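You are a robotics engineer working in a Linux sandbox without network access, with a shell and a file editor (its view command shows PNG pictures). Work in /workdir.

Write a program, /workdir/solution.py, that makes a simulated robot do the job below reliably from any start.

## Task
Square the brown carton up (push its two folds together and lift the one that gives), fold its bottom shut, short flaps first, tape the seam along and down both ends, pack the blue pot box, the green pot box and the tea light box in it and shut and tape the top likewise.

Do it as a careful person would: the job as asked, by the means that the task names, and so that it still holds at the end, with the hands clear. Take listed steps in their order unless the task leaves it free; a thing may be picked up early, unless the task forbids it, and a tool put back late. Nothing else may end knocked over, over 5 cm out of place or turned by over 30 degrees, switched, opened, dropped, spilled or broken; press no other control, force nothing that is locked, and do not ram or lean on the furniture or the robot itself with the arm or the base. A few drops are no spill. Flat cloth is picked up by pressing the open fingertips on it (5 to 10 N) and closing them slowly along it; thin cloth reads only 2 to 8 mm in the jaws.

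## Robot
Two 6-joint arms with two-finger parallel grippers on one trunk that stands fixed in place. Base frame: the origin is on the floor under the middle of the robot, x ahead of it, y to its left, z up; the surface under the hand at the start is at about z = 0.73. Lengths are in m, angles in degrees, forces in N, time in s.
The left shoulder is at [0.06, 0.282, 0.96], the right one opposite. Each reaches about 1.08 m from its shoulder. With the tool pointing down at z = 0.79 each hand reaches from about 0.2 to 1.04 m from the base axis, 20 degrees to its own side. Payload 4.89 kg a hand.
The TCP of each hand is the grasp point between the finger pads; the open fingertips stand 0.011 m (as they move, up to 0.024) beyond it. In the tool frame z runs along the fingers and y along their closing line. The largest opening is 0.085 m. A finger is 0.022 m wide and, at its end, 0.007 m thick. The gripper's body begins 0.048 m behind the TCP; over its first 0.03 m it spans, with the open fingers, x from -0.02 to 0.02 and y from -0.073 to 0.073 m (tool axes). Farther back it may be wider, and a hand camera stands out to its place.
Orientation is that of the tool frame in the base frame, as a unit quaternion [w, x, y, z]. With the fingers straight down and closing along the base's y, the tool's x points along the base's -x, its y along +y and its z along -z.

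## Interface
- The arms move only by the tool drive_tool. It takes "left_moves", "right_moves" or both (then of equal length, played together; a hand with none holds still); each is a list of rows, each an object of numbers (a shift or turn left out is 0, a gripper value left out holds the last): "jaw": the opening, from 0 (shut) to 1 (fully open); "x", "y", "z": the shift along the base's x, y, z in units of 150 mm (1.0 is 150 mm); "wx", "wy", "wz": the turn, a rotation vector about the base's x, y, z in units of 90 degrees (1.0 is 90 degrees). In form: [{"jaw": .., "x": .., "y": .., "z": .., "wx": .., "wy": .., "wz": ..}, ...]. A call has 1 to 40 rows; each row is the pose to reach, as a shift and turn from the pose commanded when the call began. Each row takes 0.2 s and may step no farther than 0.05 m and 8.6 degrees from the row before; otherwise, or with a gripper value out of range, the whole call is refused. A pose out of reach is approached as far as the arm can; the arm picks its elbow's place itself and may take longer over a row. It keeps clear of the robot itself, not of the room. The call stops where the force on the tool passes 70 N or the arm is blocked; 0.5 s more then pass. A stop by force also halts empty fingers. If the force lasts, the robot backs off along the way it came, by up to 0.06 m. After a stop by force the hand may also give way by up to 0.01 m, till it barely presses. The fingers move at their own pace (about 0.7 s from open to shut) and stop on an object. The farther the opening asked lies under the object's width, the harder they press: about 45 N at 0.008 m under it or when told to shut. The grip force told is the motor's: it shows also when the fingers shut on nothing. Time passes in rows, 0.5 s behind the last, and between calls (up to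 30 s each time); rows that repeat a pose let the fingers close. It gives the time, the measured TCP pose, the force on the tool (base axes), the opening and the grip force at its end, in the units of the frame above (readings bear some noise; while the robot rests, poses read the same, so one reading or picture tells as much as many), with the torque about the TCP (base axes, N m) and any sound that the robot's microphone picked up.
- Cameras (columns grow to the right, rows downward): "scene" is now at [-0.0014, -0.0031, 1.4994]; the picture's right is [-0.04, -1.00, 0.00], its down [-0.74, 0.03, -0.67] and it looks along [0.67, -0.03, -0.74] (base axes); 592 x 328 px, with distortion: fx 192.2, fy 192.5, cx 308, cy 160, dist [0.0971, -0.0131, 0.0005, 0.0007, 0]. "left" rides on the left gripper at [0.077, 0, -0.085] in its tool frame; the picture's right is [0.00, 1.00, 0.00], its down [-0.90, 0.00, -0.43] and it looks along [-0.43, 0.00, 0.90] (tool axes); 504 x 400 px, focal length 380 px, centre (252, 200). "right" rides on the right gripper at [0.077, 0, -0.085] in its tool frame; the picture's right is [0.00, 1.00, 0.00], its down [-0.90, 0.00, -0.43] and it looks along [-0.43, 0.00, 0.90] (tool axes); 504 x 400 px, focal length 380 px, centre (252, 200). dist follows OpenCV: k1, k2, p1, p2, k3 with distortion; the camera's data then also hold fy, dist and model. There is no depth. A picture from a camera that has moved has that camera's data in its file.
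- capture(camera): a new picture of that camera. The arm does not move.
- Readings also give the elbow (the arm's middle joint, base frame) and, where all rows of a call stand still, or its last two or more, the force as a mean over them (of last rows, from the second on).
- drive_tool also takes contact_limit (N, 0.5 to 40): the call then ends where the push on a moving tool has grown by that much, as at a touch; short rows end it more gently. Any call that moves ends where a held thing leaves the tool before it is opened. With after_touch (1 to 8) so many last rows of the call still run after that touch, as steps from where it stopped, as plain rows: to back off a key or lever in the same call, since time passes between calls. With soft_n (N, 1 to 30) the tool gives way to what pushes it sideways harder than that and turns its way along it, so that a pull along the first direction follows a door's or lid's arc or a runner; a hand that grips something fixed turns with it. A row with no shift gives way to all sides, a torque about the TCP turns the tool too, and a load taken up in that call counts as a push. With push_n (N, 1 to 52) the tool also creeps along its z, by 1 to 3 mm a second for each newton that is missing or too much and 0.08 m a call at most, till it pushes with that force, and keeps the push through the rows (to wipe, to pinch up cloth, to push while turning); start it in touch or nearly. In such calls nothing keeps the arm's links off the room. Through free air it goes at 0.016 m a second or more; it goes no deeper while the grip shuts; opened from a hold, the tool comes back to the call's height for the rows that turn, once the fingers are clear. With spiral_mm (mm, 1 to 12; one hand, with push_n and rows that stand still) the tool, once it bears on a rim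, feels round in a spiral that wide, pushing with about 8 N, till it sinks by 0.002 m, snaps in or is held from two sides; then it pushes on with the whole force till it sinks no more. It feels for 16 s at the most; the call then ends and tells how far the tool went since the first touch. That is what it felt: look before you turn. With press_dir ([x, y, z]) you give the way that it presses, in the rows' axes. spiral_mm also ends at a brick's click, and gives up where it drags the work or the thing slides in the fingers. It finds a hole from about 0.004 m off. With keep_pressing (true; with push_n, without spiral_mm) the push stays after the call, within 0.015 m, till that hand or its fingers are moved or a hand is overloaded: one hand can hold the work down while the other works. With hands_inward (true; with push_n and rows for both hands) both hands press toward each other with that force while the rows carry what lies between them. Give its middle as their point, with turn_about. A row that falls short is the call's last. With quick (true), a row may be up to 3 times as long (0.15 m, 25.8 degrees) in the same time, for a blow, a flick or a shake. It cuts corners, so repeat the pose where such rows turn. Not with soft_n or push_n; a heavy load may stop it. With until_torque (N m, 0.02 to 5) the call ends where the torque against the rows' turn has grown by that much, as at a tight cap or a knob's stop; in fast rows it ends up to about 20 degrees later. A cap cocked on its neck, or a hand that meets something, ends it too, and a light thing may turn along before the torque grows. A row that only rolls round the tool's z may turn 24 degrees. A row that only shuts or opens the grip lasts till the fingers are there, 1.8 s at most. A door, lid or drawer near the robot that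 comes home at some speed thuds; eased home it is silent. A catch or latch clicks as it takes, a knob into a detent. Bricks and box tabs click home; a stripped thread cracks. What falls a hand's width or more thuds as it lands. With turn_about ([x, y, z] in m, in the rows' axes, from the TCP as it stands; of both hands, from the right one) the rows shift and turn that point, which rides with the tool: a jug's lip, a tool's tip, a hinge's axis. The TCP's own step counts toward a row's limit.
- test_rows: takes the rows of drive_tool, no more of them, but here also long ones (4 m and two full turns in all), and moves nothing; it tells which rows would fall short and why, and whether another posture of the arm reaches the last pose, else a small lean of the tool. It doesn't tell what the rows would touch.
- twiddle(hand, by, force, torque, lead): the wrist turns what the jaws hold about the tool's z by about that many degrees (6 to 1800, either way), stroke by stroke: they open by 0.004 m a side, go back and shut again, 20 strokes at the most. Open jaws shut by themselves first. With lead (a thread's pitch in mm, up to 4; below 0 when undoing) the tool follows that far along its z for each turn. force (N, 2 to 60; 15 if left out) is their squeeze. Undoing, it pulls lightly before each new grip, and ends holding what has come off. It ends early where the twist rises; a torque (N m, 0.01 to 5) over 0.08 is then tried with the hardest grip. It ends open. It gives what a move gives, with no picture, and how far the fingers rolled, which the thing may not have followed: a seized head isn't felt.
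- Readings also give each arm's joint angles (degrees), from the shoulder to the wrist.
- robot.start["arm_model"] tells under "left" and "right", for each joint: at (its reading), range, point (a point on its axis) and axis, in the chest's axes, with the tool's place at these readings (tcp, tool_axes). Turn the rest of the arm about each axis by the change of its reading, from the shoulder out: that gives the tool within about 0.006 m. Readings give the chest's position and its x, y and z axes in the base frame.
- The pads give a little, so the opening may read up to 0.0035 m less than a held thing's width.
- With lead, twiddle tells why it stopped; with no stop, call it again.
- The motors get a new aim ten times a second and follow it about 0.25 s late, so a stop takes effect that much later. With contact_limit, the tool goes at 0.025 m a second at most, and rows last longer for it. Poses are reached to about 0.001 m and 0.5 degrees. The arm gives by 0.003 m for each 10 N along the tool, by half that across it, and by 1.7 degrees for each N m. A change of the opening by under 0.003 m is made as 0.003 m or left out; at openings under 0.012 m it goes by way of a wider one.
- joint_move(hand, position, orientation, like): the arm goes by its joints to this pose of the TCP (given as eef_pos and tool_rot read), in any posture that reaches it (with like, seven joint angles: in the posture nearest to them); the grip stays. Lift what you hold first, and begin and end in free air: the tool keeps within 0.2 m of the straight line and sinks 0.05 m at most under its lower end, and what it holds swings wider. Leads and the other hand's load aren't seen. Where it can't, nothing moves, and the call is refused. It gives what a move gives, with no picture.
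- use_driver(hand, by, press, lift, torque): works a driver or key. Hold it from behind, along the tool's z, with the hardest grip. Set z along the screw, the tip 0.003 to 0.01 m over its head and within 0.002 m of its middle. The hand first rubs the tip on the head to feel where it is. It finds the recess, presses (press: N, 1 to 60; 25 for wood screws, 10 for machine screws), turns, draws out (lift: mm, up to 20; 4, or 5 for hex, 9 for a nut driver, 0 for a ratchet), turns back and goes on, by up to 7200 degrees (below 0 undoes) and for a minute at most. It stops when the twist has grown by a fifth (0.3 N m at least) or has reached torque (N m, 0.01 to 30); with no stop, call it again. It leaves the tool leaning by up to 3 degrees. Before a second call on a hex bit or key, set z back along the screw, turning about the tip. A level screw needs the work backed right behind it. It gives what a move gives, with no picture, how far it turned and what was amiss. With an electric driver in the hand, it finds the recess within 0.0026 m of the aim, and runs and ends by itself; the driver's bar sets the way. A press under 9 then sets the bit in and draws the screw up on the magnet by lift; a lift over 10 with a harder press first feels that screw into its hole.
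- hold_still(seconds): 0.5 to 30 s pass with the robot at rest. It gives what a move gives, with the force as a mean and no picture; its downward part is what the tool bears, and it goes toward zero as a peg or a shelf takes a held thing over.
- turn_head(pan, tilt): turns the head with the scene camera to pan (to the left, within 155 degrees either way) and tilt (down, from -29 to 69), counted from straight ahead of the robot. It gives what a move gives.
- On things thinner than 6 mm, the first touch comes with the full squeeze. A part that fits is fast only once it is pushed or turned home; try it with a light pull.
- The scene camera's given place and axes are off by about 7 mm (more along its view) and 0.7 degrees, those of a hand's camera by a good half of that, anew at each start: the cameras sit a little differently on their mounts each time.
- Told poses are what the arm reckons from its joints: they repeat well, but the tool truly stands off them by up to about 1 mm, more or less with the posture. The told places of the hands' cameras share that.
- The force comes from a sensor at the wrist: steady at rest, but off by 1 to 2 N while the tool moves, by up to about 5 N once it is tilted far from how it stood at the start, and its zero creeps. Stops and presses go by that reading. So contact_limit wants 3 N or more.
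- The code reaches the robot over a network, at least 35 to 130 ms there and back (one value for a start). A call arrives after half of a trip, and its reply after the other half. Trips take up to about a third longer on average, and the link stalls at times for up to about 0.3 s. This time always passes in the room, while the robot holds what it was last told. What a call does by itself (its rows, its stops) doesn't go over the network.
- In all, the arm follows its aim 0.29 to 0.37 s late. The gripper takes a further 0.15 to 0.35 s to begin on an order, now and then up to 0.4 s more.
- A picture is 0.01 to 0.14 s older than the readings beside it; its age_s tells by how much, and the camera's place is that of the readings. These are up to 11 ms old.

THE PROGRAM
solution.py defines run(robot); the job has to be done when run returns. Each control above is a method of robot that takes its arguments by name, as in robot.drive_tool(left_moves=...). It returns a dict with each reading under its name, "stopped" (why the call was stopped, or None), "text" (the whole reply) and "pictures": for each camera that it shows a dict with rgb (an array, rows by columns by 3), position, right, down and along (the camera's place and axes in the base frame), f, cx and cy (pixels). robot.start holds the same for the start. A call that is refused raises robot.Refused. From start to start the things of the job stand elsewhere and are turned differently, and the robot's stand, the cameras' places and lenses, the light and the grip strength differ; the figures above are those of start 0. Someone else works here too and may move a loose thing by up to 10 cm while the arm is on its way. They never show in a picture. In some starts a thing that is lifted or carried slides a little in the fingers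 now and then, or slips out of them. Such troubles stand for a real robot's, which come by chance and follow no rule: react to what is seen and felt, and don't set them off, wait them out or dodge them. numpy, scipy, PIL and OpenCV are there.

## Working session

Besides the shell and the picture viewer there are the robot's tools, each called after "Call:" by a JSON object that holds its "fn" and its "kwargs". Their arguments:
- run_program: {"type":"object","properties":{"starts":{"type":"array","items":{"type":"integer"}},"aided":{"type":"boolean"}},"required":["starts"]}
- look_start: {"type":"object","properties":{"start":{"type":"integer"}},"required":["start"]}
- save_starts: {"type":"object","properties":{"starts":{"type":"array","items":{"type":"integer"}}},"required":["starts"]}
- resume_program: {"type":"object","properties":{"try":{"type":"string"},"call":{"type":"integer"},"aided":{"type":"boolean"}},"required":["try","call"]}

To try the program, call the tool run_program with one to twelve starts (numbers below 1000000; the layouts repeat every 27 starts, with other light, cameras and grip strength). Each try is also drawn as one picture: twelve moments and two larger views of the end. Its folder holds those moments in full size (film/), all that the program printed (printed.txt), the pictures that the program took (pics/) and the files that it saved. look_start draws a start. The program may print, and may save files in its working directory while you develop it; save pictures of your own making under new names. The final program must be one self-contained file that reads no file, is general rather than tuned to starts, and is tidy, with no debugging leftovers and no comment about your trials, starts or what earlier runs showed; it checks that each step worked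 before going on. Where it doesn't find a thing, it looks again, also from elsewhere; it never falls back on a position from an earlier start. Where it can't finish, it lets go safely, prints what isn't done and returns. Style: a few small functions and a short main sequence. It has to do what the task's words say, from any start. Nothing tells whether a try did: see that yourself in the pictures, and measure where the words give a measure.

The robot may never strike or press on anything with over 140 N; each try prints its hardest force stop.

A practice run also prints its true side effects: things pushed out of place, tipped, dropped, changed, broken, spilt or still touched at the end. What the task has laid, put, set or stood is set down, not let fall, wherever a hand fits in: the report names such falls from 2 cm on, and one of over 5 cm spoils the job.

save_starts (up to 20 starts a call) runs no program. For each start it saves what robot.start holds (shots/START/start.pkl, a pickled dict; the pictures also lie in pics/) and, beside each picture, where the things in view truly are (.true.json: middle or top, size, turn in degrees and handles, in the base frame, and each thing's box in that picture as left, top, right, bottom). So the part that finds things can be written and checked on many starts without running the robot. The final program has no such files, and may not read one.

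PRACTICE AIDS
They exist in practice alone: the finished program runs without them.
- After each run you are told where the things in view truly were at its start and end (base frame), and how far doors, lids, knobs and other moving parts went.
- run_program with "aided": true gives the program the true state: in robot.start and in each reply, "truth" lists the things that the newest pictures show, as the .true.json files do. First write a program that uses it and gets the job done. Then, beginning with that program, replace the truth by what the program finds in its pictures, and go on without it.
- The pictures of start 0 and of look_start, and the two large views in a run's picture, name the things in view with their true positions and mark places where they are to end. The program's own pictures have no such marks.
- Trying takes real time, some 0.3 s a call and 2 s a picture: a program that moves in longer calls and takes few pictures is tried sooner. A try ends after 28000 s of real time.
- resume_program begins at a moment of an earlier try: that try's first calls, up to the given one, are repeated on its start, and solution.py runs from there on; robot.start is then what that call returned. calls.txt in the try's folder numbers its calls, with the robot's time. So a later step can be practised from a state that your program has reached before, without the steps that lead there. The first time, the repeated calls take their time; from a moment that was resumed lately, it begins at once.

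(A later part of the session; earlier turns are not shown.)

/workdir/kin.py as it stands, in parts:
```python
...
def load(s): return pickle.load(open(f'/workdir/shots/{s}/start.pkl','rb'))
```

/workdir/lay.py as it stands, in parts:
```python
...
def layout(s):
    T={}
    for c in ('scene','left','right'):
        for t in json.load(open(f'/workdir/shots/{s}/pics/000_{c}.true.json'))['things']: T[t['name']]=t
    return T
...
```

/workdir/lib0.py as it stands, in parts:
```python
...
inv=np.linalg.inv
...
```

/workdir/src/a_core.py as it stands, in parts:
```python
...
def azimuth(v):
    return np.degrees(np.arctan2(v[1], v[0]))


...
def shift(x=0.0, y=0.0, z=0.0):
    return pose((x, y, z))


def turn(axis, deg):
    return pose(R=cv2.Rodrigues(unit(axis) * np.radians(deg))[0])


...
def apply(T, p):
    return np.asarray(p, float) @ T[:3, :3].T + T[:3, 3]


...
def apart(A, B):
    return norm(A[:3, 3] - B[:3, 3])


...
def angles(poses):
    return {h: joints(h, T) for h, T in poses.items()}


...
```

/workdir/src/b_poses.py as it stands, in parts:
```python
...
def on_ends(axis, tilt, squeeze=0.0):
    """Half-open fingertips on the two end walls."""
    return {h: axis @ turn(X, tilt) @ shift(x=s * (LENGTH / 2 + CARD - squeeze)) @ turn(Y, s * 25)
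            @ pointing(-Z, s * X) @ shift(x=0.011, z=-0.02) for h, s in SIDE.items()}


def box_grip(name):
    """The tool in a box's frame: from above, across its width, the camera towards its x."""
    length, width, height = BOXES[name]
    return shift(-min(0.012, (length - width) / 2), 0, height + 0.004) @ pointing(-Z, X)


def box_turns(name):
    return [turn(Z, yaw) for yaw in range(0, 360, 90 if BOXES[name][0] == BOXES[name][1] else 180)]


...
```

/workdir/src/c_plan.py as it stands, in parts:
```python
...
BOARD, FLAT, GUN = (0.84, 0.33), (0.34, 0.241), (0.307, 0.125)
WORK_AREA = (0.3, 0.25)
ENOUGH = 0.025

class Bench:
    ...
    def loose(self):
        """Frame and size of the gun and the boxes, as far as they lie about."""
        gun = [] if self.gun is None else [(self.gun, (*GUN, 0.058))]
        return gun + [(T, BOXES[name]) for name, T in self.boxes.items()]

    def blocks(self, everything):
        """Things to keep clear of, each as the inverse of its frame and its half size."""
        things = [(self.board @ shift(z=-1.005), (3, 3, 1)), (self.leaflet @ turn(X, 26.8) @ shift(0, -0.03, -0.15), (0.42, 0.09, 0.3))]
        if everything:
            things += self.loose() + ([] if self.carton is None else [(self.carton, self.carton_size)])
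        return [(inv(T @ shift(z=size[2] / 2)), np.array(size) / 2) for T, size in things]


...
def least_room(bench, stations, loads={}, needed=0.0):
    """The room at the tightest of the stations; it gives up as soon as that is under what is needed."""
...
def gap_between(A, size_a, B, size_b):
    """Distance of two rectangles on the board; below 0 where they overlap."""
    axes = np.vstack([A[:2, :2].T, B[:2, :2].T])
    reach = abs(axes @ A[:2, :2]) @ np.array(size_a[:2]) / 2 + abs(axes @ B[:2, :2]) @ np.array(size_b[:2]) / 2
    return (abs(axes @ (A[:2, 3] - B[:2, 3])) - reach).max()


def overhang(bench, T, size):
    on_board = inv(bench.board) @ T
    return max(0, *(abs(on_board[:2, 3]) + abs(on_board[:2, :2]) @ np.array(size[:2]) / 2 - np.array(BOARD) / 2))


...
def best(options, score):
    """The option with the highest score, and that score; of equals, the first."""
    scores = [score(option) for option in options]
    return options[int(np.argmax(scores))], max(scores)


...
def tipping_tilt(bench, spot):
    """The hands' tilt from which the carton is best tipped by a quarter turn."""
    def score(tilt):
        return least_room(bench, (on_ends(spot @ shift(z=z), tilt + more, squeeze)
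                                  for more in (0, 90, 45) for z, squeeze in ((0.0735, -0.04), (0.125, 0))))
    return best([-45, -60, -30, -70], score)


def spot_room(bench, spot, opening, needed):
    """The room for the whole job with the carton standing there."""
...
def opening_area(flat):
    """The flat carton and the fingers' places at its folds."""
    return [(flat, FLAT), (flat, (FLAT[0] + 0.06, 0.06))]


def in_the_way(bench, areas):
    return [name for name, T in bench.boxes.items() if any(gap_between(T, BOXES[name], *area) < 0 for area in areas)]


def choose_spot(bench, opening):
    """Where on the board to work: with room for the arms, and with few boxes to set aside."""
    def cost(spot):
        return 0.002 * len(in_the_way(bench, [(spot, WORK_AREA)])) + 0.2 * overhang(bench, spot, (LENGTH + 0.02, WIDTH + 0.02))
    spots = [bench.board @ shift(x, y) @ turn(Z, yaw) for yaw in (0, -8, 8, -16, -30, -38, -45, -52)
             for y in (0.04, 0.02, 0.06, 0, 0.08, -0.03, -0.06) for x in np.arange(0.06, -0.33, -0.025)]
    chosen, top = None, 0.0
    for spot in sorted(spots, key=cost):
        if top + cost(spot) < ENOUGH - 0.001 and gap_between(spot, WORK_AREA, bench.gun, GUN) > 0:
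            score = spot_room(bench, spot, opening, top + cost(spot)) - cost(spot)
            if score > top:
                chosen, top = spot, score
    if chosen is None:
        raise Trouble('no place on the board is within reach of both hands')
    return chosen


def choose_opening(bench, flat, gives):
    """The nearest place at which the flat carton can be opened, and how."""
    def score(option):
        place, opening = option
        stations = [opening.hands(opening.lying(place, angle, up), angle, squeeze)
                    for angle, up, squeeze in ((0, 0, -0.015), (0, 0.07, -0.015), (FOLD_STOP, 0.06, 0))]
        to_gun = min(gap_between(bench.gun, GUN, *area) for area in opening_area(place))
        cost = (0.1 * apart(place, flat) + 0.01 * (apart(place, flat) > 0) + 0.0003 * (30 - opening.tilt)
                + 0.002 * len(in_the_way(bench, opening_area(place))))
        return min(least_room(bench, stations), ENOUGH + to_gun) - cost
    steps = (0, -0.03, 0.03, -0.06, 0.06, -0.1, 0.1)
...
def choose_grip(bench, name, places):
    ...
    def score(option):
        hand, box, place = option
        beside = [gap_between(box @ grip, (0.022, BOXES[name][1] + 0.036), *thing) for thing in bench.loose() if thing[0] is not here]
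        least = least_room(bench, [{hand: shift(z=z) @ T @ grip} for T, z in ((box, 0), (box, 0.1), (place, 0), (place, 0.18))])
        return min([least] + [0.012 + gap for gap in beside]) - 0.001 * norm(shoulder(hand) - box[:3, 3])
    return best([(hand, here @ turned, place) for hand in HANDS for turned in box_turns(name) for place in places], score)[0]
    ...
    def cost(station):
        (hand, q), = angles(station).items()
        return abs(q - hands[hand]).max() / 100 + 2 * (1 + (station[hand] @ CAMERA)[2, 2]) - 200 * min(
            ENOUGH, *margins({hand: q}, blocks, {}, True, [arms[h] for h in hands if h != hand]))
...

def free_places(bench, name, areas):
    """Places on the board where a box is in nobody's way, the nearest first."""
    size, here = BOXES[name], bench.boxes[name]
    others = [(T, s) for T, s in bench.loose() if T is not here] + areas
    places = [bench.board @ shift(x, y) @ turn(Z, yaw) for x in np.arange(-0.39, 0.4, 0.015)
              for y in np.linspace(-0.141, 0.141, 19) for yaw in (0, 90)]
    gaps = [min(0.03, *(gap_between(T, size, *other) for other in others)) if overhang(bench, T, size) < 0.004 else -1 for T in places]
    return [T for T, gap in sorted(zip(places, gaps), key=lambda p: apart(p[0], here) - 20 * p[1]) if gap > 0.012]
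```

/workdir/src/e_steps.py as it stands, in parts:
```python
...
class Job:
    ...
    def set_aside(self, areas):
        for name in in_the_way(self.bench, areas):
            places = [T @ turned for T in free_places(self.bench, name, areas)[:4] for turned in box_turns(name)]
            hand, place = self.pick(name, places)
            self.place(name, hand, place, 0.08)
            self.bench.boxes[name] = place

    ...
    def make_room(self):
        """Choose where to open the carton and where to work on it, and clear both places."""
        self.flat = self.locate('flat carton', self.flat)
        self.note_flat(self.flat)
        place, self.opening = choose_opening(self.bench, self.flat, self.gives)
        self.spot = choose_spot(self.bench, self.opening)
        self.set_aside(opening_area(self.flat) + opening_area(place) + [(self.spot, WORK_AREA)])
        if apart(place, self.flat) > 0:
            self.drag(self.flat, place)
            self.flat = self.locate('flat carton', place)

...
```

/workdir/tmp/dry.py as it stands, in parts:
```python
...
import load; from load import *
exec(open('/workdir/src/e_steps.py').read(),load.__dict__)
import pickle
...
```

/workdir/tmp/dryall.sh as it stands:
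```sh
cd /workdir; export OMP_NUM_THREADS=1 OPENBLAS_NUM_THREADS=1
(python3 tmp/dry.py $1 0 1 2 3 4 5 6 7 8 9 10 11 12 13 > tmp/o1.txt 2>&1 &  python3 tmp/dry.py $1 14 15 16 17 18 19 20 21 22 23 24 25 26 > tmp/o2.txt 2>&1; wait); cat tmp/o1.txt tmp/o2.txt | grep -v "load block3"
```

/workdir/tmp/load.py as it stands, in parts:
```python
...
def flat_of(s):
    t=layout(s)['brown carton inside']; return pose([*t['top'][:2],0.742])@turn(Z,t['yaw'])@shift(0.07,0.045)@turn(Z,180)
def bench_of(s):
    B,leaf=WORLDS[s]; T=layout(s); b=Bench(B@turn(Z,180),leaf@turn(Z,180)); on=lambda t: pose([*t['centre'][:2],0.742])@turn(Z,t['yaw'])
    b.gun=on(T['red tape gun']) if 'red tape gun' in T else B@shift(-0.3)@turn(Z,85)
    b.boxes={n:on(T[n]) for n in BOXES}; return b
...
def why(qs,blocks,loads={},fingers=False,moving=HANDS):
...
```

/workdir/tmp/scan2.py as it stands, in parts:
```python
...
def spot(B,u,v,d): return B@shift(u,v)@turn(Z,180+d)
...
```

```bash
cd /workdir; grep -n "def route" -A8 src/c_plan.py | head -20; cat > tmp/t8.py <<'EOF'
import sys; sys.path.insert(0,'/workdir/tmp')
from load import *
for s in (1,3):
    b=bench_of(s); flat=flat_of(s); pl,op=choose_opening(b,flat,1); spot=choose_spot(b,op)
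    tilt,sc=tipping_tilt(b,spot); print(s,spot[:2,3],azimuth(spot[:3,0]),tilt,sc)
    for t in range(-70,50,10):
        q=angles(on_ends(spot@shift(z=0.125),t)); print('   ',t,q['left'].round(),q['right'].round(),why(q,b.blocks(False)))
EOF
python3 tmp/t8.py
```

```text
78:def route(bench, start, goal):
79-    """Joint angles to go through, with detours where the direct way comes too near to something."""
80-    blocks, chance = bench.blocks(True), np.random.default_rng(0)
81-    resting = [arm_balls(h, q, bench.loads.get(h), True) for h, q in start.items() if h not in goal]
82-    first, last = (np.array([qs[h] for h in goal]) for qs in (start, goal))
83-
84-    def room_at(q):
85-        return margins(dict(zip(goal, q)), blocks, bench.loads, True, resting)
86-
1 [0.452 0.184] 45.000000000000014 -60 0.025
    -70 [-30.  20. 137. 125.  21. 155.] [ 70.  43. 106. 154. 162.   4.] (0.012, 'upper-w3')
    -60 [-28.  16. 137. 132.  29. 170.] [ 68.  38. 108. 156. 153.   3.] (0.026, 'upper-w3')
    -50 [ -25.   13.  134.  133.   37. -179.] [ 66.  34. 110. 158. 143.   2.] (-0.024, 'left lim5')
    -40 [ -21.   12.  130.  130.   45. -170.] [ 63.  30. 112. 160. 133.   2.] (0.028, 'left lim5')
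    -30 [ -17.   11.  126.  126.   53. -163.] [ 60.  27. 114. 161. 123.   2.] (0.073, 'left lim5')
    -20 [ -13.   12.  120.  120.   61. -156.] [ 56.  24. 116. 163. 113.   2.] (0.114, 'left lim5')
    -10 [  -9.   15.  115.  113.   68. -150.] [ 52.  21. 118. 164. 102.   2.] (0.136, 'left cam block1')
    0 [  -6.   18.  108.  106.   75. -144.] [ 47.  20. 121. 165.  91.   2.] (0.13, 'left cam block1')
    10 [  -3.   22.  102.   98.   80. -138.] [ 42.  19. 122. 166.  80.   2.] (0.123, 'left cam block1')
    20 [   0.   26.   95.   90.   85. -132.] [ 37.  20. 124. 167.  69.   1.] (0.115, 'left cam block1')
    30 [   2.   31.   88.   81.   90. -126.] [ 33.  21. 125. 168.  58.   1.] (0.104, 'left w3 block1')
    40 [   4.   37.   82.   72.   93. -120.] [ 29.  23. 126. 169.  47.   1.] (0.07, 'left w3 block1')
3 [0.571 0.151] 37.0 -70 0.025
    -70 [-18.  34. 113. 126.  19. 166.] [ 60.  47.  99. 156. 162.  -2.] (0.042, 'right sing')
    -60 [-16.  31. 112. 129.  28. 177.] [ 58.  42. 101. 156. 152.  -1.] (-0.014, 'left lim5')
    -50 [ -14.   29.  109.  127.   36. -175.] [ 56.  38. 103. 157. 143.  -0.] (0.002, 'left lim5')
    -40 [ -11.   28.  105.  123.   45. -168.] [ 54.  35. 105. 158. 133.   0.] (0.041, 'left lim5')
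    -30 [  -9.   28.  100.  117.   53. -162.] [ 51.  31. 107. 159. 123.   1.] (0.077, 'left lim5')
    -20 [  -6.   30.   95.  111.   61. -157.] [ 47.  28. 109. 160. 112.   1.] (0.11, 'left lim5')
    -10 [  -3.   32.   88.  104.   68. -151.] [ 43.  26. 111. 161. 102.   1.] (0.143, 'left lim5')
    0 [   0.   35.   81.   96.   75. -146.] [ 39.  25. 113. 163.  91.   2.] (0.163, 'left upper block0')
    10 [   3.   39.   73.   87.   81. -140.] [ 34.  24. 115. 164.  80.   2.] (0.158, 'left far')
    20 [   5.   44.   65.   77.   87. -134.] [ 30.  24. 116. 165.  69.   2.] (0.123, 'left far')
    30 [   7.   50.   55.   67.   92. -129.] [ 26.  26. 117. 166.  58.   2.] (0.09, 'left far')
    40 [   9.   57.   45.   56.   96. -123.] [ 22.  28. 118. 167.  48.   3.] (0.058, 'left far')
```

```bash
cd /workdir; cat > tmp/plot.py <<'EOF'
"""top view of layouts and the plan"""
import sys; sys.path.insert(0,'/workdir/tmp')
from load import *
def draw(s):
    b=bench_of(s); flat=flat_of(s); pl,op=choose_opening(b,flat,1); spot=choose_spot(b,op)
    im=np.full((330,520,3),255,np.uint8); Bi=inv(b.board)
    def rect(T,size,col,th=1):
        P=apply(Bi@T,[[x*size[0]/2,y*size[1]/2,0] for x,y in((-1,-1),(1,-1),(1,1),(-1,1))]); cv2.polylines(im,[np.int32(np.c_[260-P[:,0]*520,190+P[:,1]*520*-1*-1])],True,col,th)
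    rect(b.board,BOARD,(0,100,150)); rect(b.leaflet,(0.42,0.02),(100,100,100)); rect(b.gun,GUN,(0,0,255)); rect(flat,FLAT,(0,60,120)); rect(pl,FLAT,(0,160,220))
    rect(spot,WORK_AREA,(200,200,0)); rect(spot,(0.2,0.14),(200,0,0),2)
    areas=opening_area(flat)+opening_area(pl)+[(spot,WORK_AREA)]
    for n,T in b.boxes.items(): rect(T,BOXES[n],(0,150,0),2)
    for n in in_the_way(b,areas):
        f=free_places(b,n,areas)
        if f: rect(f[0],BOXES[n],(200,0,200),2); b.boxes[n]=f[0]
    cv2.putText(im,'%d spot %.2f %.2f %.0f'%(s,*spot[:2,3],azimuth(spot[:3,0])),(5,15),0,0.5,(0,0,0))
    return im
ims=[draw(int(a)) for a in sys.argv[1:]]
while len(ims)%3: ims.append(ims[0]*0)
cv2.imwrite('/workdir/tmp/m.png',np.vstack([np.hstack(ims[i:i+3]) for i in range(0,len(ims),3)]))
EOF
python3 tmp/plot.py 0 1 9 10 11 12 16 17 19 22 25 26
```

```text
(no output)
```

View /workdir/tmp/m.png

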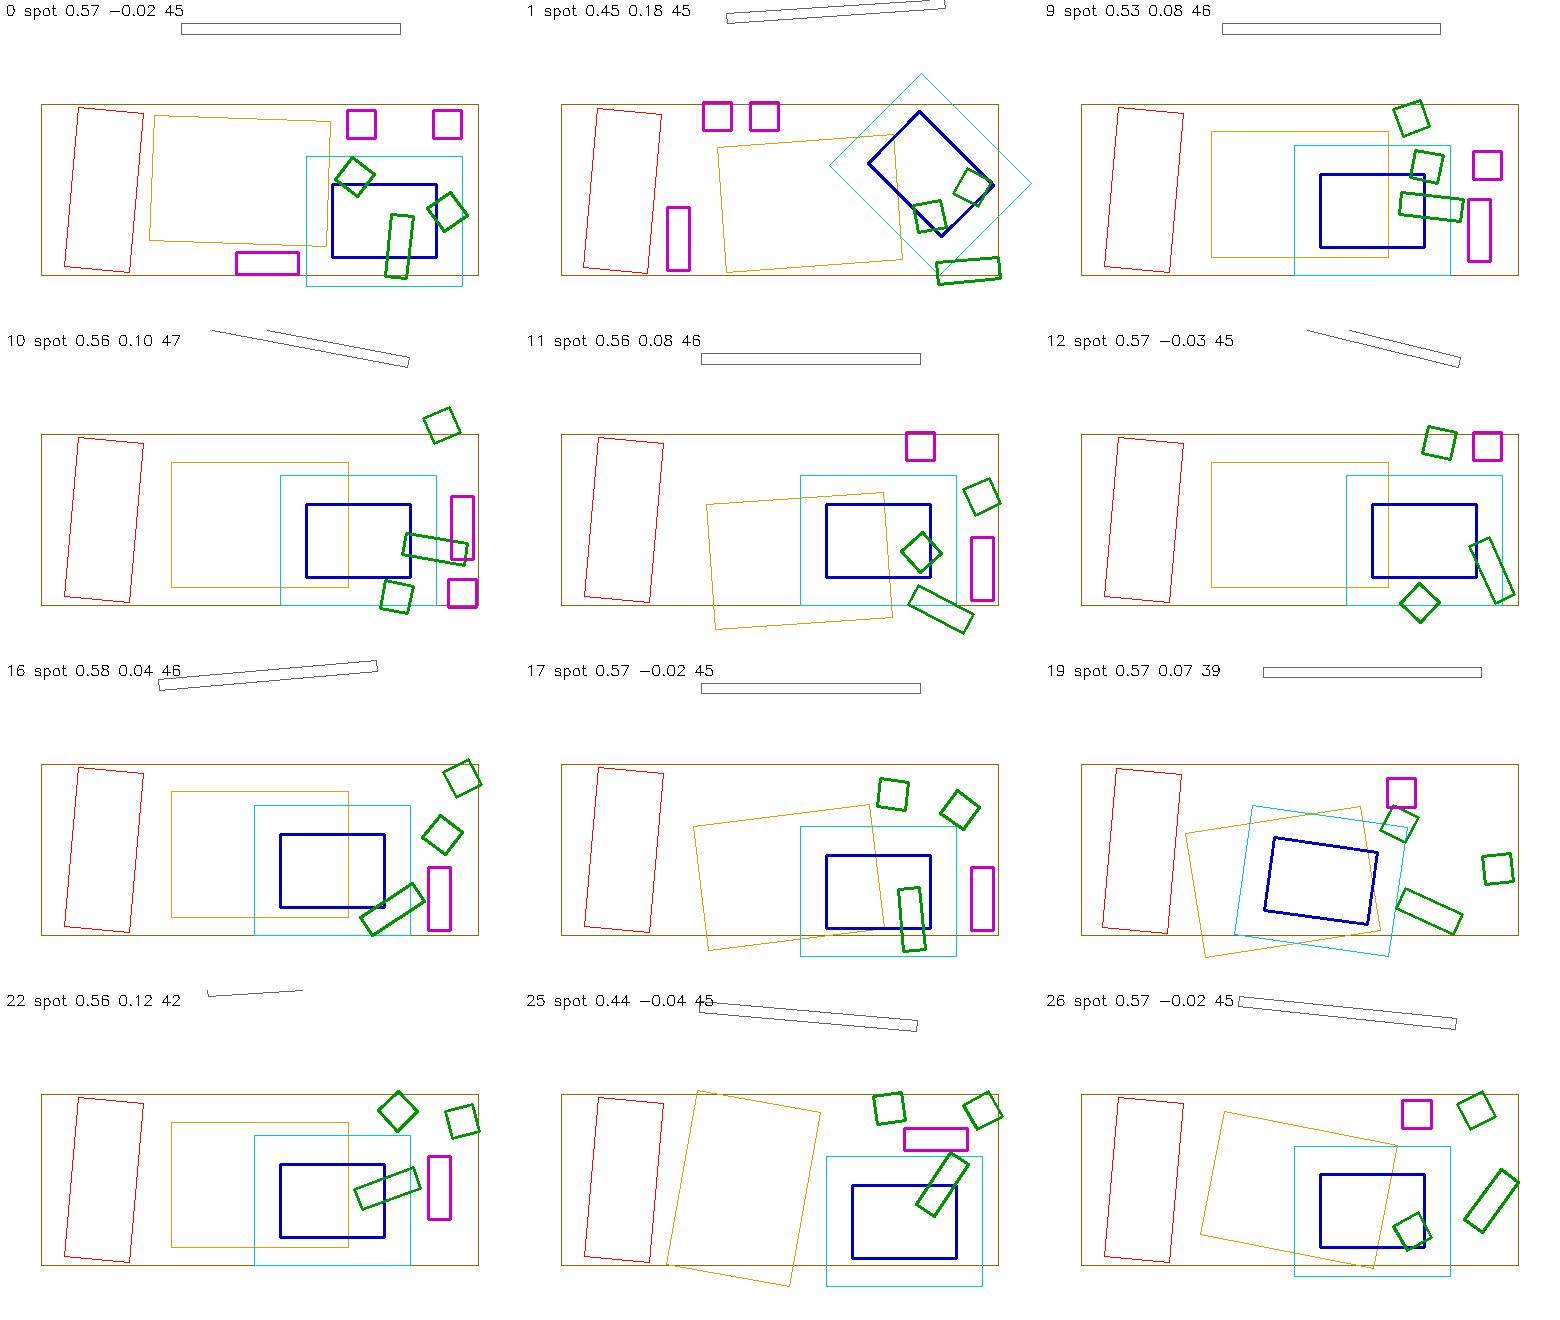

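```bash
cd /workdir; python3 - <<'EOF'
import sys; sys.path.insert(0,'/workdir/tmp')
from load import *
for s in range(27):
    T=layout(s); b=bench_of(s); Bi=inv(b.board)
    print(s,[(np.round(apply(Bi,T[n]['centre'])[:2],2).tolist(),round(T[n]['centre'][2]-BOXES[n][2]/2,3)) for n in BOXES])
print(layout(12).keys())
EOF
cat tmp/pm.py tmp/rect.py; python3 tmp/pm.py tmp/m.png 2 1.3 shots/{12,10,1,25,0,4}/pics/000_scene.png
```

```text
0 [([-0.18, -0.02], 0.742), ([-0.36, 0.04], 0.742), ([-0.27, 0.11], 0.742)]
1 [([-0.29, 0.05], 0.742), ([-0.37, -0.0], 0.742), ([-0.36, 0.16], 0.742)]
2 [([-0.38, 0.13], 0.742), ([-0.39, -0.17], 0.74), ([-0.32, -0.02], 0.742)]
3 [([-0.27, -0.01], 0.742), ([-0.23, -0.1], 0.742), ([-0.27, 0.13], 0.742)]
4 [([-0.34, -0.17], 0.742), ([-0.31, 0.16], 0.742), ([-0.3, 0.07], 0.742)]
5 [([-0.26, -0.18], 0.739), ([-0.35, -0.02], 0.742), ([-0.28, 0.11], 0.742)]
6 [([-0.24, -0.02], 0.742), ([-0.39, -0.07], 0.742), ([-0.36, 0.15], 0.742)]
7 [([-0.38, -0.07], 0.742), ([-0.3, 0.03], 0.742), ([-0.32, 0.12], 0.742)]
8 [([-0.34, -0.14], 0.742), ([-0.35, 0.08], 0.742), ([-0.24, 0.18], 0.738)]
9 [([-0.24, -0.04], 0.742), ([-0.22, -0.14], 0.742), ([-0.25, 0.03], 0.742)]
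10 [([-0.35, -0.18], 0.738), ([-0.26, 0.15], 0.742), ([-0.34, 0.06], 0.742)]
11 [([-0.27, 0.06], 0.742), ([-0.39, -0.04], 0.742), ([-0.31, 0.17], 0.741)]
12 [([-0.27, -0.15], 0.742), ([-0.23, 0.16], 0.742), ([-0.37, 0.1], 0.742)]
13 [([-0.32, 0.16], 0.742), ([-0.26, -0.15], 0.742), ([-0.36, 0.01], 0.742)]
14 [([-0.36, -0.02], 0.742), ([-0.3, 0.18], 0.739), ([-0.3, 0.05], 0.742)]
15 [([-0.32, -0.16], 0.742), ([-0.23, -0.09], 0.742), ([-0.36, 0.03], 0.742)]
16 [([-0.35, -0.03], 0.742), ([-0.39, -0.14], 0.742), ([-0.25, 0.11], 0.742)]
17 [([-0.22, -0.11], 0.742), ([-0.35, -0.08], 0.742), ([-0.25, 0.13], 0.742)]
18 [([-0.27, -0.0], 0.742), ([-0.39, -0.09], 0.742), ([-0.32, 0.11], 0.742)]
19 [([-0.19, -0.05], 0.742), ([-0.38, 0.04], 0.742), ([-0.25, 0.12], 0.742)]
20 [([-0.22, -0.11], 0.742), ([-0.37, 0.12], 0.742), ([-0.25, 0.16], 0.742)]
21 [([-0.25, 0.09], 0.742), ([-0.25, 0.01], 0.742), ([-0.38, 0.0], 0.742)]
22 [([-0.27, -0.13], 0.742), ([-0.39, -0.11], 0.742), ([-0.25, 0.02], 0.742)]
23 [([-0.26, -0.08], 0.742), ([-0.22, 0.14], 0.742), ([-0.37, 0.08], 0.742)]
24 [([-0.28, -0.13], 0.742), ([-0.37, -0.1], 0.742), ([-0.28, 0.16], 0.742)]
25 [([-0.21, -0.14], 0.742), ([-0.39, -0.13], 0.742), ([-0.31, 0.01], 0.742)]
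26 [([-0.34, -0.13], 0.742), ([-0.22, 0.1], 0.742), ([-0.37, 0.04], 0.742)]
dict_keys(['blue pot box', 'brown carton inside', 'green pot box', 'tea light box', 'brown carton back bottom flap', 'brown carton right top flap', 'brown carton front bottom flap', 'brown carton left bottom flap', 'brown carton right wall', 'brown carton back top flap', 'brown carton right bottom flap', 'brown carton back wall', 'carton leaflet', 'brown carton left wall', 'packing board', 'slotted kiln shelf'])
import sys,cv2,numpy as np,glob
# usage: pm.py out cols scale files...
out=sys.argv[1]; cols=int(sys.argv[2]); sc=float(sys.argv[3]); fs=sys.argv[4:]
ims=[]
for f in fs:
    im=cv2.imread(f); im=cv2.resize(im,None,fx=sc,fy=sc,interpolation=cv2.INTER_CUBIC if sc>1 else cv2.INTER_AREA)
    cv2.putText(im,f.split('/')[-1][:-4],(3,14),0,0.5,(0,255,255),1); ims.append(im)
H=max(i.shape[0] for i in ims); W=max(i.shape[1] for i in ims)
rows=(len(ims)+cols-1)//cols
m=np.zeros((rows*H,cols*W,3),np.uint8)
for k,im in enumerate(ims): m[k//cols*H:k//cols*H+im.shape[0],k%cols*W:k%cols*W+im.shape[1]]=im
cv2.imwrite(out,m)
import sys; sys.path.insert(0,'/workdir')
from lib0 import *
def loadpic(f):
    j=json.load(open(f[:-4]+'.json')); j={k:(np.array(v) if isinstance(v,list) else v) for k,v in j.items()}
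    j['rgb']=cv2.imread(f)[...,::-1].copy(); return j
def proj(pic,P):
    d=np.asarray(P,float)-pic['position']; z=d@pic['along']; x=(d@pic['right'])/z; y=(d@pic['down'])/z
    if 'dist' in pic:
        k1,k2,p1,p2,k3=pic['dist']; r2=x*x+y*y; g=1+r2*(k1+r2*(k2+r2*k3))
        x,y=x*g+2*p1*x*y+p2*(r2+2*x*x),y*g+p1*(r2+2*y*y)+2*p2*x*y
    return np.stack([pic['cx']+pic['f']*x,pic['cy']+pic.get('fy',pic['f'])*y],-1)
def rectify(pic,o,ex,ey,xr,yr,res):
    xs=np.arange(xr[0],xr[1],res); ys=np.arange(yr[1],yr[0],-res)
    P=np.asarray(o)+xs[None,:,None]*ex+ys[:,None,None]*ey
    uv=proj(pic,P).astype(np.float32)-0.5
    return cv2.remap(pic['rgb'],uv[...,0],uv[...,1],cv2.INTER_CUBIC)
def grid(im,xr,yr,res,step=0.02):
    im=im.copy(); ov=im.copy()
    for x in np.arange(np.ceil(xr[0]/step)*step,xr[1],step):
        c=int(round((x-xr[0])/res)); cv2.line(ov,(c,0),(c,im.shape[0]),(0,255,255),1); cv2.putText(im,'%d'%round(x*1000),(c+2,12),0,0.4,(255,255,0),1); cv2.putText(ov,'%d'%round(x*1000),(c+2,12),0,0.4,(255,255,0),1)
    for y in np.arange(np.ceil(yr[0]/step)*step,yr[1],step):
        r=int(round((yr[1]-y)/res)); cv2.line(ov,(0,r),(im.shape[1],r),(0,255,255),1); cv2.putText(im,'%d'%round(y*1000),(2,r-2),0,0.4,(255,255,0),1); cv2.putText(ov,'%d'%round(y*1000),(2,r-2),0,0.4,(255,255,0),1)
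    return cv2.addWeighted(im,0.75,ov,0.25,0)
```

View /workdir/tmp/m.png

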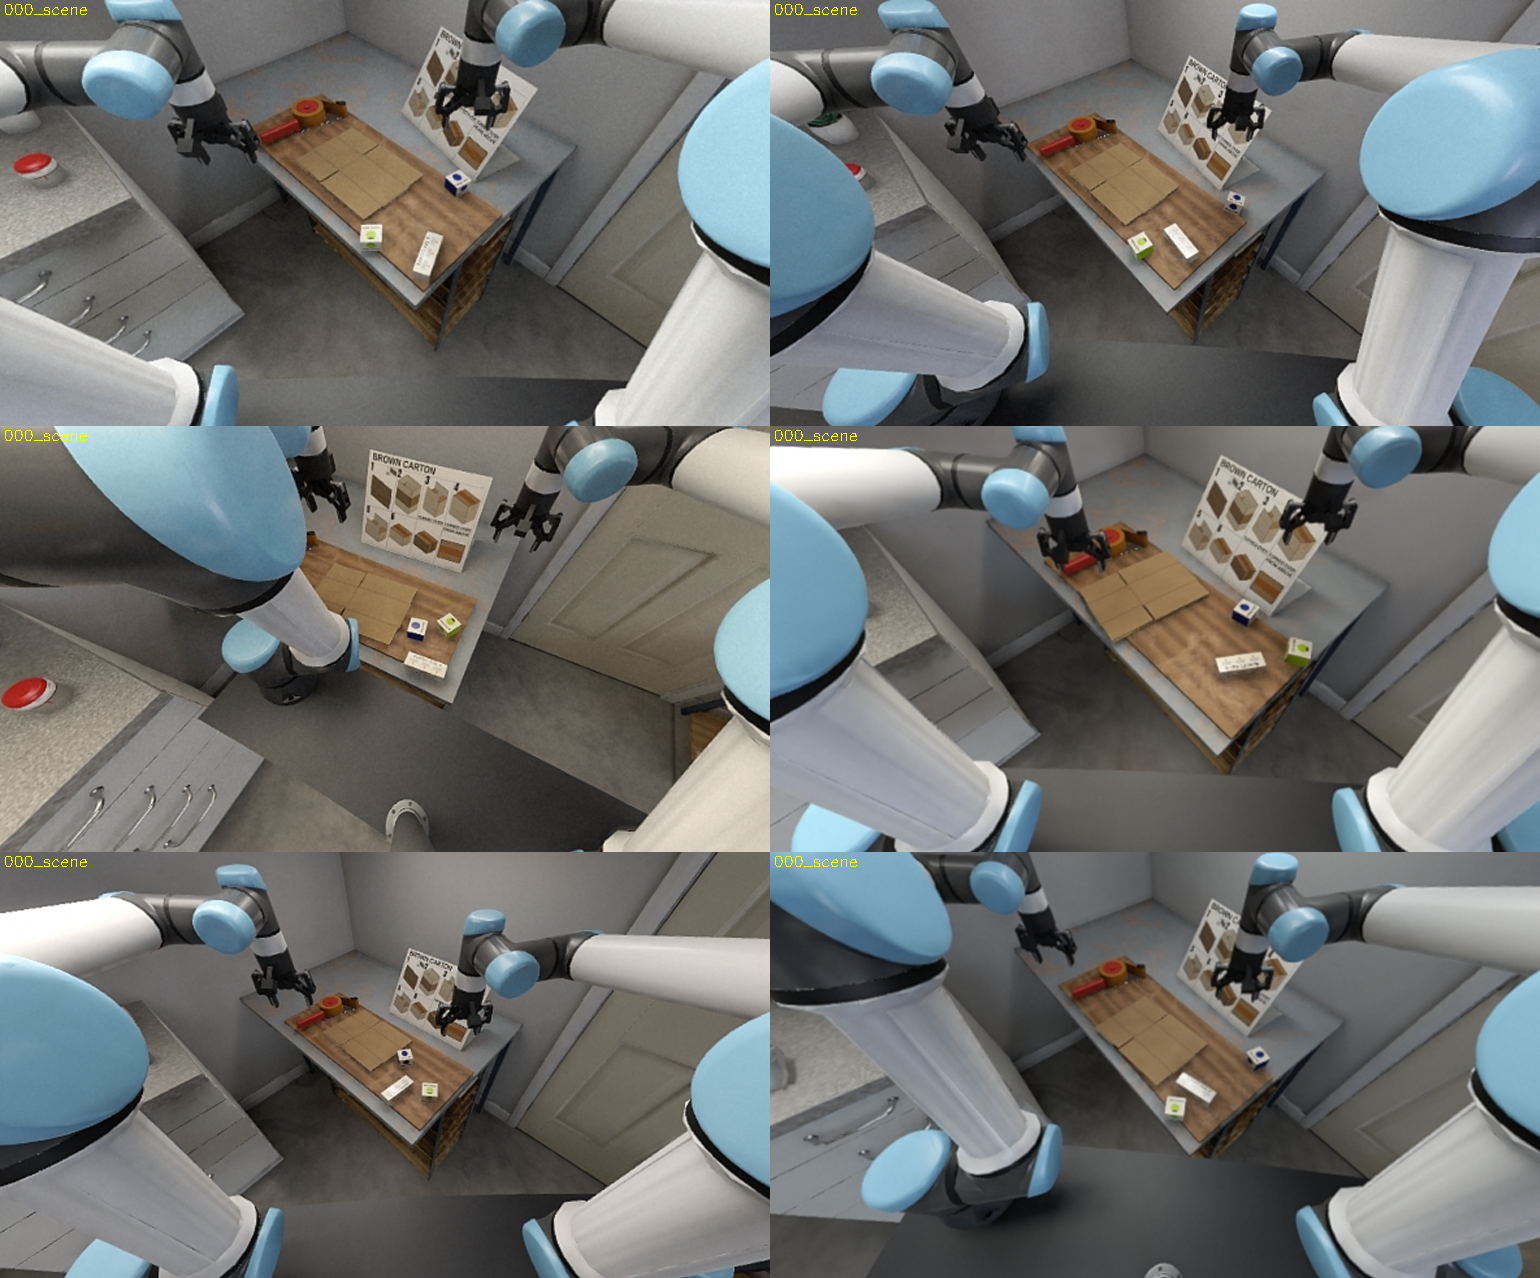

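```bash
cd /workdir; python3 - <<'EOF'
s=open('src/c_plan.py').read()
s=s.replace("WORK_AREA = (0.3, 0.25)\n","WORK_AREA, SPREAD = (0.3, 0.25), (0.21, 0.26)\n")
s=s.replace('''        return least_room(bench, (on_ends(spot @ shift(z=z), tilt + more, squeeze)
                                  for more in (0, 90, 45) for z, squeeze in ((0.0735, -0.04), (0.125, 0))))
    return best([-45, -60, -30, -70], score)''','''        return least_room(bench, (on_ends(spot @ shift(z=z), tilt + more, squeeze)
                                  for more in (0, 90, 10, 20, 30, 45) for z, squeeze in ((0.0735, -0.04), (0.125, 0))))
    return best([-45, -55, -35, -65], score)''')
s=s.replace('''def in_the_way(bench, areas):
    return [name for name, T in bench.boxes.items() if any(gap_between(T, BOXES[name], *area) < 0 for area in areas)]
''','''def hand_gap(name, box, carton):
    """Distance of the hand and its camera from the spread carton while it takes a box."""
    hand = box @ box_grip(name)
    return min(gap_between(hand, (0.05, 0.145), carton, SPREAD), gap_between(hand @ shift(0.03), (0.15, 0.085), carton, SPREAD))


def box_gap(name, box, areas, spot):
    """How far a box keeps out of the areas, and of the way of the work at that spot."""
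    gaps = [gap_between(box, BOXES[name], *area) for area in [*areas, (spot, WORK_AREA)]]
    return min(*gaps, max(hand_gap(name, box @ turned, spot) for turned in box_turns(name)) - 0.005)


def in_the_way(bench, areas, spot):
    return [name for name, box in bench.boxes.items() if box_gap(name, box, areas, spot) < 0]
''')
s=s.replace("len(in_the_way(bench, [(spot, WORK_AREA)]))","len(in_the_way(bench, [], spot))")
s=s.replace("""        cost = (0.1 * apart(place, flat) + 0.01 * (apart(place, flat) > 0) + 0.0003 * (30 - opening.tilt)
                + 0.002 * len(in_the_way(bench, opening_area(place))))
""","""        cost = 0.1 * apart(place, flat) + 0.01 * (apart(place, flat) > 0) + 0.0003 * (30 - opening.tilt)
""")
s=s.replace("""    for spot in sorted(spots, key=cost):
        if top + cost(spot) < ENOUGH - 0.001 and gap_between(spot, WORK_AREA, bench.gun, GUN) > 0:
            score = spot_room(bench, spot, opening, top + cost(spot)) - cost(spot)
""","""    for price, spot in sorted(zip(map(cost, spots), spots), key=lambda pair: pair[0]):
        if top + price < ENOUGH - 0.001 and gap_between(spot, WORK_AREA, bench.gun, GUN) > 0:
            score = spot_room(bench, spot, opening, top + price) - price
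""")
s=s.replace("""        return min([least] + [0.012 + gap for gap in beside]) - 0.001""","""        if bench.carton_size[2] > UPRIGHT:
            least = min(least, 0.005 + hand_gap(name, box, bench.carton))
        return min([least] + [0.012 + gap for gap in beside]) - 0.001""")
a=s.index('def free_places')
s=s[:a]+'''def free_places(bench, name, areas, spot):
    """Places on the board or on the table behind it where a box is in nobody's way, the best first."""
    size, here = BOXES[name], bench.boxes[name]
    others = areas + [(T, s) for T, s in bench.loose() if T is not here] + [(bench.leaflet, (0.46, 0.17))]
    places = [bench.board @ shift(x, y) @ turn(Z, yaw) for x in np.arange(-0.39, 0.4, 0.02)
              for y in np.linspace(-0.135, 0.135, 13) for yaw in (0, 90)]
    places = [T for T in places if overhang(bench, T, size) < 0.001]
    places += [bench.board @ shift(x, -0.205, -0.012) for x in np.arange(-0.35, 0.36, 0.02)]
    gaps = [min(0.035, box_gap(name, T, others, spot)) for T in places]
    return [T for T, gap in sorted(zip(places, gaps), key=lambda pair: apart(pair[0], here) - 20 * pair[1]) if gap > 0.008]
'''
open('src/c_plan.py','w').write(s)
s=open('src/e_steps.py').read()
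s=s.replace("for name in in_the_way(self.bench, areas):","for name in in_the_way(self.bench, areas, self.spot):").replace("free_places(self.bench, name, areas)[:4]","free_places(self.bench, name, areas, self.spot)[:4]").replace("opening_area(place) + [(self.spot, WORK_AREA)])","opening_area(place))")
open('src/e_steps.py','w').write(s)
s=open('tmp/plot.py').read()
s=s.replace("+[(spot,WORK_AREA)]","").replace("in_the_way(b,areas)","in_the_way(b,areas,spot)").replace("free_places(b,n,areas)","free_places(b,n,areas,spot)")
open('tmp/plot.py','w').write(s)
EOF
time bash tmp/dryall.sh
```

```text
start 0 calls 319 pics 40 sim 674 s cpu 10 
      square_up>approach>travel (0.002, 'left fing block2')
start 1 calls 301 pics 38 sim 643 s cpu 12 
      route ['run', 'shut_and_tape', 'run_tape'] 0.9 s 7 278 133
start 2 calls 269 pics 34 sim 587 s cpu 8 
start 3 calls 283 pics 36 sim 604 s cpu 8 
start 4 calls 267 pics 34 sim 575 s cpu 7 
start 5 calls 269 pics 34 sim 573 s cpu 7 
start 6 calls 268 pics 34 sim 573 s cpu 7 
start 7 calls 268 pics 34 sim 575 s cpu 8 
start 8 calls 267 pics 34 sim 577 s cpu 7 
start 9 calls 302 pics 38 sim 634 s cpu 8 
start 10 calls 302 pics 38 sim 646 s cpu 10 
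      route ['run', 'shut_and_tape', 'run_tape'] 0.5 s 5 222 122
start 11 calls 301 pics 38 sim 636 s cpu 12 
start 12 calls 301 pics 38 sim 638 s cpu 10 
      make_room>set_aside>place>travel (-0.012, 'right lim2')
      make_room>set_aside>place (-0.012, 'right lim2')
      make_room>set_aside>place>feel (-0.012, 'right lim2')
      square_up>approach>travel (-0.012, 'right lim2')
      pack_boxes>pack>pick>approach>travel (-0.012, 'left lim2')
      pack_boxes>pack>pick (-0.012, 'left lim2')
      pack_boxes>pack>pick>wait (-0.012, 'left lim2')
      pack_boxes>pack>place>travel (-0.012, 'left lim2')
start 13 calls 266 pics 34 sim 566 s cpu 7 
start 14 calls 267 pics 34 sim 570 s cpu 7 
      route ['run', 'shut_and_tape', 'run_tape'] 0.4 s 6 228 128
start 15 calls 284 pics 36 sim 605 s cpu 9 
start 16 calls 285 pics 36 sim 605 s cpu 8 
start 17 calls 284 pics 36 sim 602 s cpu 9 
start 18 calls 268 pics 34 sim 571 s cpu 7 
start 19 calls 283 pics 36 sim 596 s cpu 8 
start 20 calls 267 pics 34 sim 569 s cpu 7 
start 21 calls 267 pics 34 sim 572 s cpu 7 
      route ['run', 'turn_over', 'locate'] 0.1 s 4 61 24
start 22 calls 286 pics 36 sim 599 s cpu 8 
      pack_boxes>pack>place>travel (0.002, 'right fing block3')
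      route ['run', 'shut_and_tape', 'run_tape'] 0.4 s 6 224 134
start 23 calls 267 pics 34 sim 578 s cpu 7 
start 24 calls 267 pics 34 sim 576 s cpu 7 
      route ['run', 'shut_and_tape', 'run_tape'] 1.2 s 5 194 115
start 25 calls 284 pics 36 sim 611 s cpu 11 
start 26 calls 284 pics 36 sim 601 s cpu 8 
real	2m0.628s
user	3m35.039s
sys	0m0.224s
```

```bash
cd /workdir; cat shots/4/pics/000_scene.true.json | head -120; cat lay.py; sed -n 1,40p plan.py; python3 - <<'EOF'
import pickle
s=pickle.load(open('/workdir/shots/4/start.pkl','rb')); print(s.keys()); print({k:(v.shape if hasattr(v,'shape') else v) for k,v in s['pictures']['left'].items()}); print({k:(v.shape if hasattr(v,'shape') else v) for k,v in s['pictures']['scene'].items()})
EOF
```

```text
{"time_s": 0.0, "things": [{"name": "brown carton", "centre": [0.624, 0.172, 0.744], "size": [0.2, 0.101, 0.004], "yaw": -131.0, "tilt": 0, "foot_top_z": [0.742, 0.745]}, {"name": "blue pot box", "centre": [0.505, -0.244, 0.763], "size": [0.054, 0.054, 0.042], "yaw": -149.0, "tilt": 0, "foot_top_z": [0.742, 0.784], "box": [364, 150, 385, 169]}, {"name": "brown carton inside", "top": [0.59, 0.202, 0.815], "size": [0.188, 0.128], "yaw": -131.0}, {"name": "green pot box", "centre": [0.302, 0.008, 0.763], "size": [0.054, 0.054, 0.042], "yaw": 87.0, "tilt": 0, "foot_top_z": [0.742, 0.784], "box": [303, 187, 320, 207]}, {"name": "tea light box", "centre": [0.371, -0.048, 0.76], "size": [0.12, 0.042, 0.036], "yaw": 59.0, "tilt": 0, "foot_top_z": [0.742, 0.778], "box": [312, 169, 343, 197]}, {"name": "brown carton right top flap", "centre": [0.575, -0.01, 0.746], "handles": [[0.595, -0.028, 0.746]], "moves": "turns", "axis": [-0.65, -0.76, 0.03], "pivot": [0.548, 0.013, 0.746], "now": -0.0, "shut_open": [90.0, 0.0]}, {"name": "brown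 carton back top flap", "centre": [0.597, 0.01, 0.753], "handles": [[0.618, -0.008, 0.753]], "moves": "turns", "axis": [0.65, 0.76, 0.0], "pivot": [0.57, 0.034, 0.753], "now": 0.0, "shut_open": [90.0, 0.0], "box": [297, 125, 337, 156]}, {"name": "brown carton left bottom flap", "centre": [0.581, 0.249, 0.75], "handles": [[0.546, 0.25, 0.751]], "moves": "turns", "axis": [-0.65, -0.76, 0.03], "pivot": [0.608, 0.226, 0.75], "now": 0.0, "shut_open": [90.0, 0.0], "box": [250, 127, 280, 151]}, {"name": "brown carton right wall", "centre": [0.512, 0.044, 0.746], "moves": "turns", "axis": [-0.76, 0.65, 0.0], "pivot": [0.558, 0.097, 0.745], "now": 2.0, "shut_open": [90.0, 0.0]}, {"name": "brown carton front bottom flap", "centre": [0.559, 0.229, 0.744], "handles": [[0.559, 0.271, 0.744]], "moves": "turns", "axis": [0.65, 0.76, 0.0], "pivot": [0.585, 0.206, 0.744], "now": 0.0, "shut_open": [90.0, 0.0], "box": [250, 136, 279, 160]}, {"name": "brown carton back wall", "centre": [0.532, 0.067, 0.753], "moves": "turns", "axis": [-0.76, 0.65, 0.0], "pivot": [0.467, -0.009, 0.751], "now": 178.0, "shut_open": [90.0, 0.0], "box": [280, 132, 327, 170]}, {"name": "brown carton left wall", "centre": [0.644, 0.195, 0.75], "moves": "turns", "axis": [-0.76, 0.65, 0.0], "pivot": [0.598, 0.142, 0.751], "now": 2.0, "shut_open": [90.0, 0.0], "box": [262, 117, 295, 143]}, {"name": "red tape gun", "centre": [0.843, 0.333, 0.771], "size": [0.307, 0.125, 0.058], "yaw": -50.0, "tilt": 0, "foot_top_z": [0.742, 0.8], "handles": [[0.769, 0.393, 0.771]], "box": [231, 82, 289, 113]}, {"name": "carton leaflet", "centre": [0.842, -0.158, 0.863], "size": [0.42, 0.193, 0.265], "yaw": -138.0, "tilt": 0, "foot_top_z": [0.73, 0.995], "box": [313, 34, 413, 142]}, {"name": "brown carton left top flap", "centre": [0.706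, 0.141, 0.75], "handles": [[0.726, 0.123, 0.75]], "moves": "turns", "axis": [0.65, 0.76, -0.03], "pivot": [0.679, 0.165, 0.75], "now": 0.0, "shut_open": [90.0, 0.0], "box": [278, 111, 306, 132]}, {"name": "brown carton back bottom flap", "centre": [0.467, 0.123, 0.753], "handles": [[0.425, 0.117, 0.753]], "moves": "turns", "axis": [-0.65, -0.76, 0.0], "pivot": [0.494, 0.1, 0.753], "now": 0.0, "shut_open": [90.0, 0.0], "box": [268, 143, 310, 180]}]}import json
from core import *
def layout(s):
    T={}
    for c in ('scene','left','right'):
        for t in json.load(open(f'/workdir/shots/{s}/pics/000_{c}.true.json'))['things']: T[t['name']]=t
    return T
if __name__=='__main__':
  for s in range(27):
    T=layout(s); g=T.get('red tape gun'); b=T.get('packing board'); lf=T.get('carton leaflet'); c=T.get('brown carton')
    f=lambda t: '(%.2f,%.2f %4d)'%(t['centre'][0],t['centre'][1],t['yaw']) if t else '      --       '
    print('%2d'%s,'B',f(b),'G',f(g),'L',f(lf),'C',f(c),*[f(T.get(n)) for n in ('blue pot box','green pot box','tea light box')])
from dev import *
from lay import layout
GUN_BALLS=np.array([[-.14,-.018,0,.018],[-.1,-.018,0,.018],[.032,.01,0,.058],[.09,-.03,0,.032],[.132,-.043,0,.028]])
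G=grip_in_gun(46,-0.065,0.002)
def balls(hand,T,gun=False):
    q=joints(hand,T)
    if q is None: return None,None
    _,(B,E,W1,W2,W3,n)=arm_points(hand,q); f=lambda *v: apply(T,v)
    rods=[(B-0.138*n,E-0.138*n,0.06),(E-0.16*n,E,0.06),(E,W1,0.045),(W1+0.02*n,W2,0.042),(W2*1.25-W3*0.25,W3,0.042),(f(0,0,-0.267),f(0,0,-0.11),0.042),
          (f(0,-0.045,-0.066),f(0,0.045,-0.066),0.02),(f(0,0,-0.09),f(0.07,0,-0.09),0.027)]
    b=np.vstack([np.c_[np.linspace(a,e,6),np.full(6,r)] for a,e,r in rods])
    if gun: b=np.vstack([b,np.c_[apply(T@inv(G),GUN_BALLS[:,:3]),GUN_BALLS[:,3]]])
    return q,b
NAMES=np.repeat(['upper','elbow','fore','w1','w2','w3','knuckle','cam','gun'],6)
def room(poses,leaf,gun=False,why=False):
    """least room in m (joint margins scaled)"""
    out=[]; B={}
    for h,T in poses.items():
        q,b=balls(h,T,gun and h=='left')
        if q is None: return (-1,h+' unreach') if why else -1
        B[h]=b
        out+=[((q[2]-12)*0.003,h+' far'),((q-JOINT_RANGE[:,0]).min()*0.006,h+' lim%d'%np.argmin(q-JOINT_RANGE[:,0])),((JOINT_RANGE[:,1]-q).min()*0.006,h+' lim%d'%np.argmin(JOINT_RANGE[:,1]-q)),((90-abs(abs(q[4])-90)-8)*0.004,h+' sing')]
        d=norm(np.maximum(abs(apply(inv(leaf@shift(y=-0.03)@turn(X,-26.8)@shift(y=0.04)),b[:,:3]))-[.21,.045,.15],0),axis=1)-b[:,3]; out.append((d.min(),h+' leaf '+NAMES[d.argmin()]))
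        d=b[12:36,2]-b[12:36,3]-0.785; out.append((d.min()+0.02,h+' low '+NAMES[12+d.argmin()]))
    if len(B)==2:
        d=norm(B['left'][:,None,:3]-B['right'][None,:,:3],axis=2)-B['left'][:,None,3]-B['right'][None,:,3]; i,j=np.unravel_index(d.argmin(),d.shape); out.append((d.min(),NAMES[i]+'-'+NAMES[j]))
    m=min(out); return (round(float(m[0]),3),m[1]) if why else m[0]
def world(s):
    T=layout(s); b=T.get('packing board') or {4:dict(centre=[0.631,0.116,0.736],yaw=-135),17:dict(centre=[0.76,0.06,0.736],yaw=-135)}[s]
    B=pose([*b['centre'][:2],0.742])@turn(Z,b['yaw']); lf=T.get('carton leaflet')
    leaf=pose(lf['centre'])@turn(Z,lf['yaw']) if lf else B@shift(0.06,0.31,0.121)
    return B,leaf
WORLDS={s:world(s) for s in range(27)}
dict_keys(['stopped', 'text', 'time_s', 'left_eef_pos', 'left_tool_rot', 'left_force', 'left_wrist_torque', 'left_grip_width', 'left_grip_force', 'left_joint angles', 'left_elbow', 'right_eef_pos', 'right_tool_rot', 'right_force', 'right_wrist_torque', 'right_grip_width', 'right_grip_force', 'right_joint angles', 'right_elbow', 'chest position', 'chest axes', 'head pan, tilt', 'pictures', 'arm_model'])
{'position': (3,), 'right': (3,), 'down': (3,), 'along': (3,), 'f': 379.5, 'cx': 252.0, 'cy': 200.0, 'age_s': 0.022, 'rgb': (400, 504, 3)}
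{'position': (3,), 'right': (3,), 'down': (3,), 'along': (3,), 'f': 202.3, 'cx': 308.0, 'cy': 160.0, 'fy': 202.6, 'dist': (5,), 'model': 'radial', 'age_s': 0.037, 'rgb': (328, 592, 3)}
```

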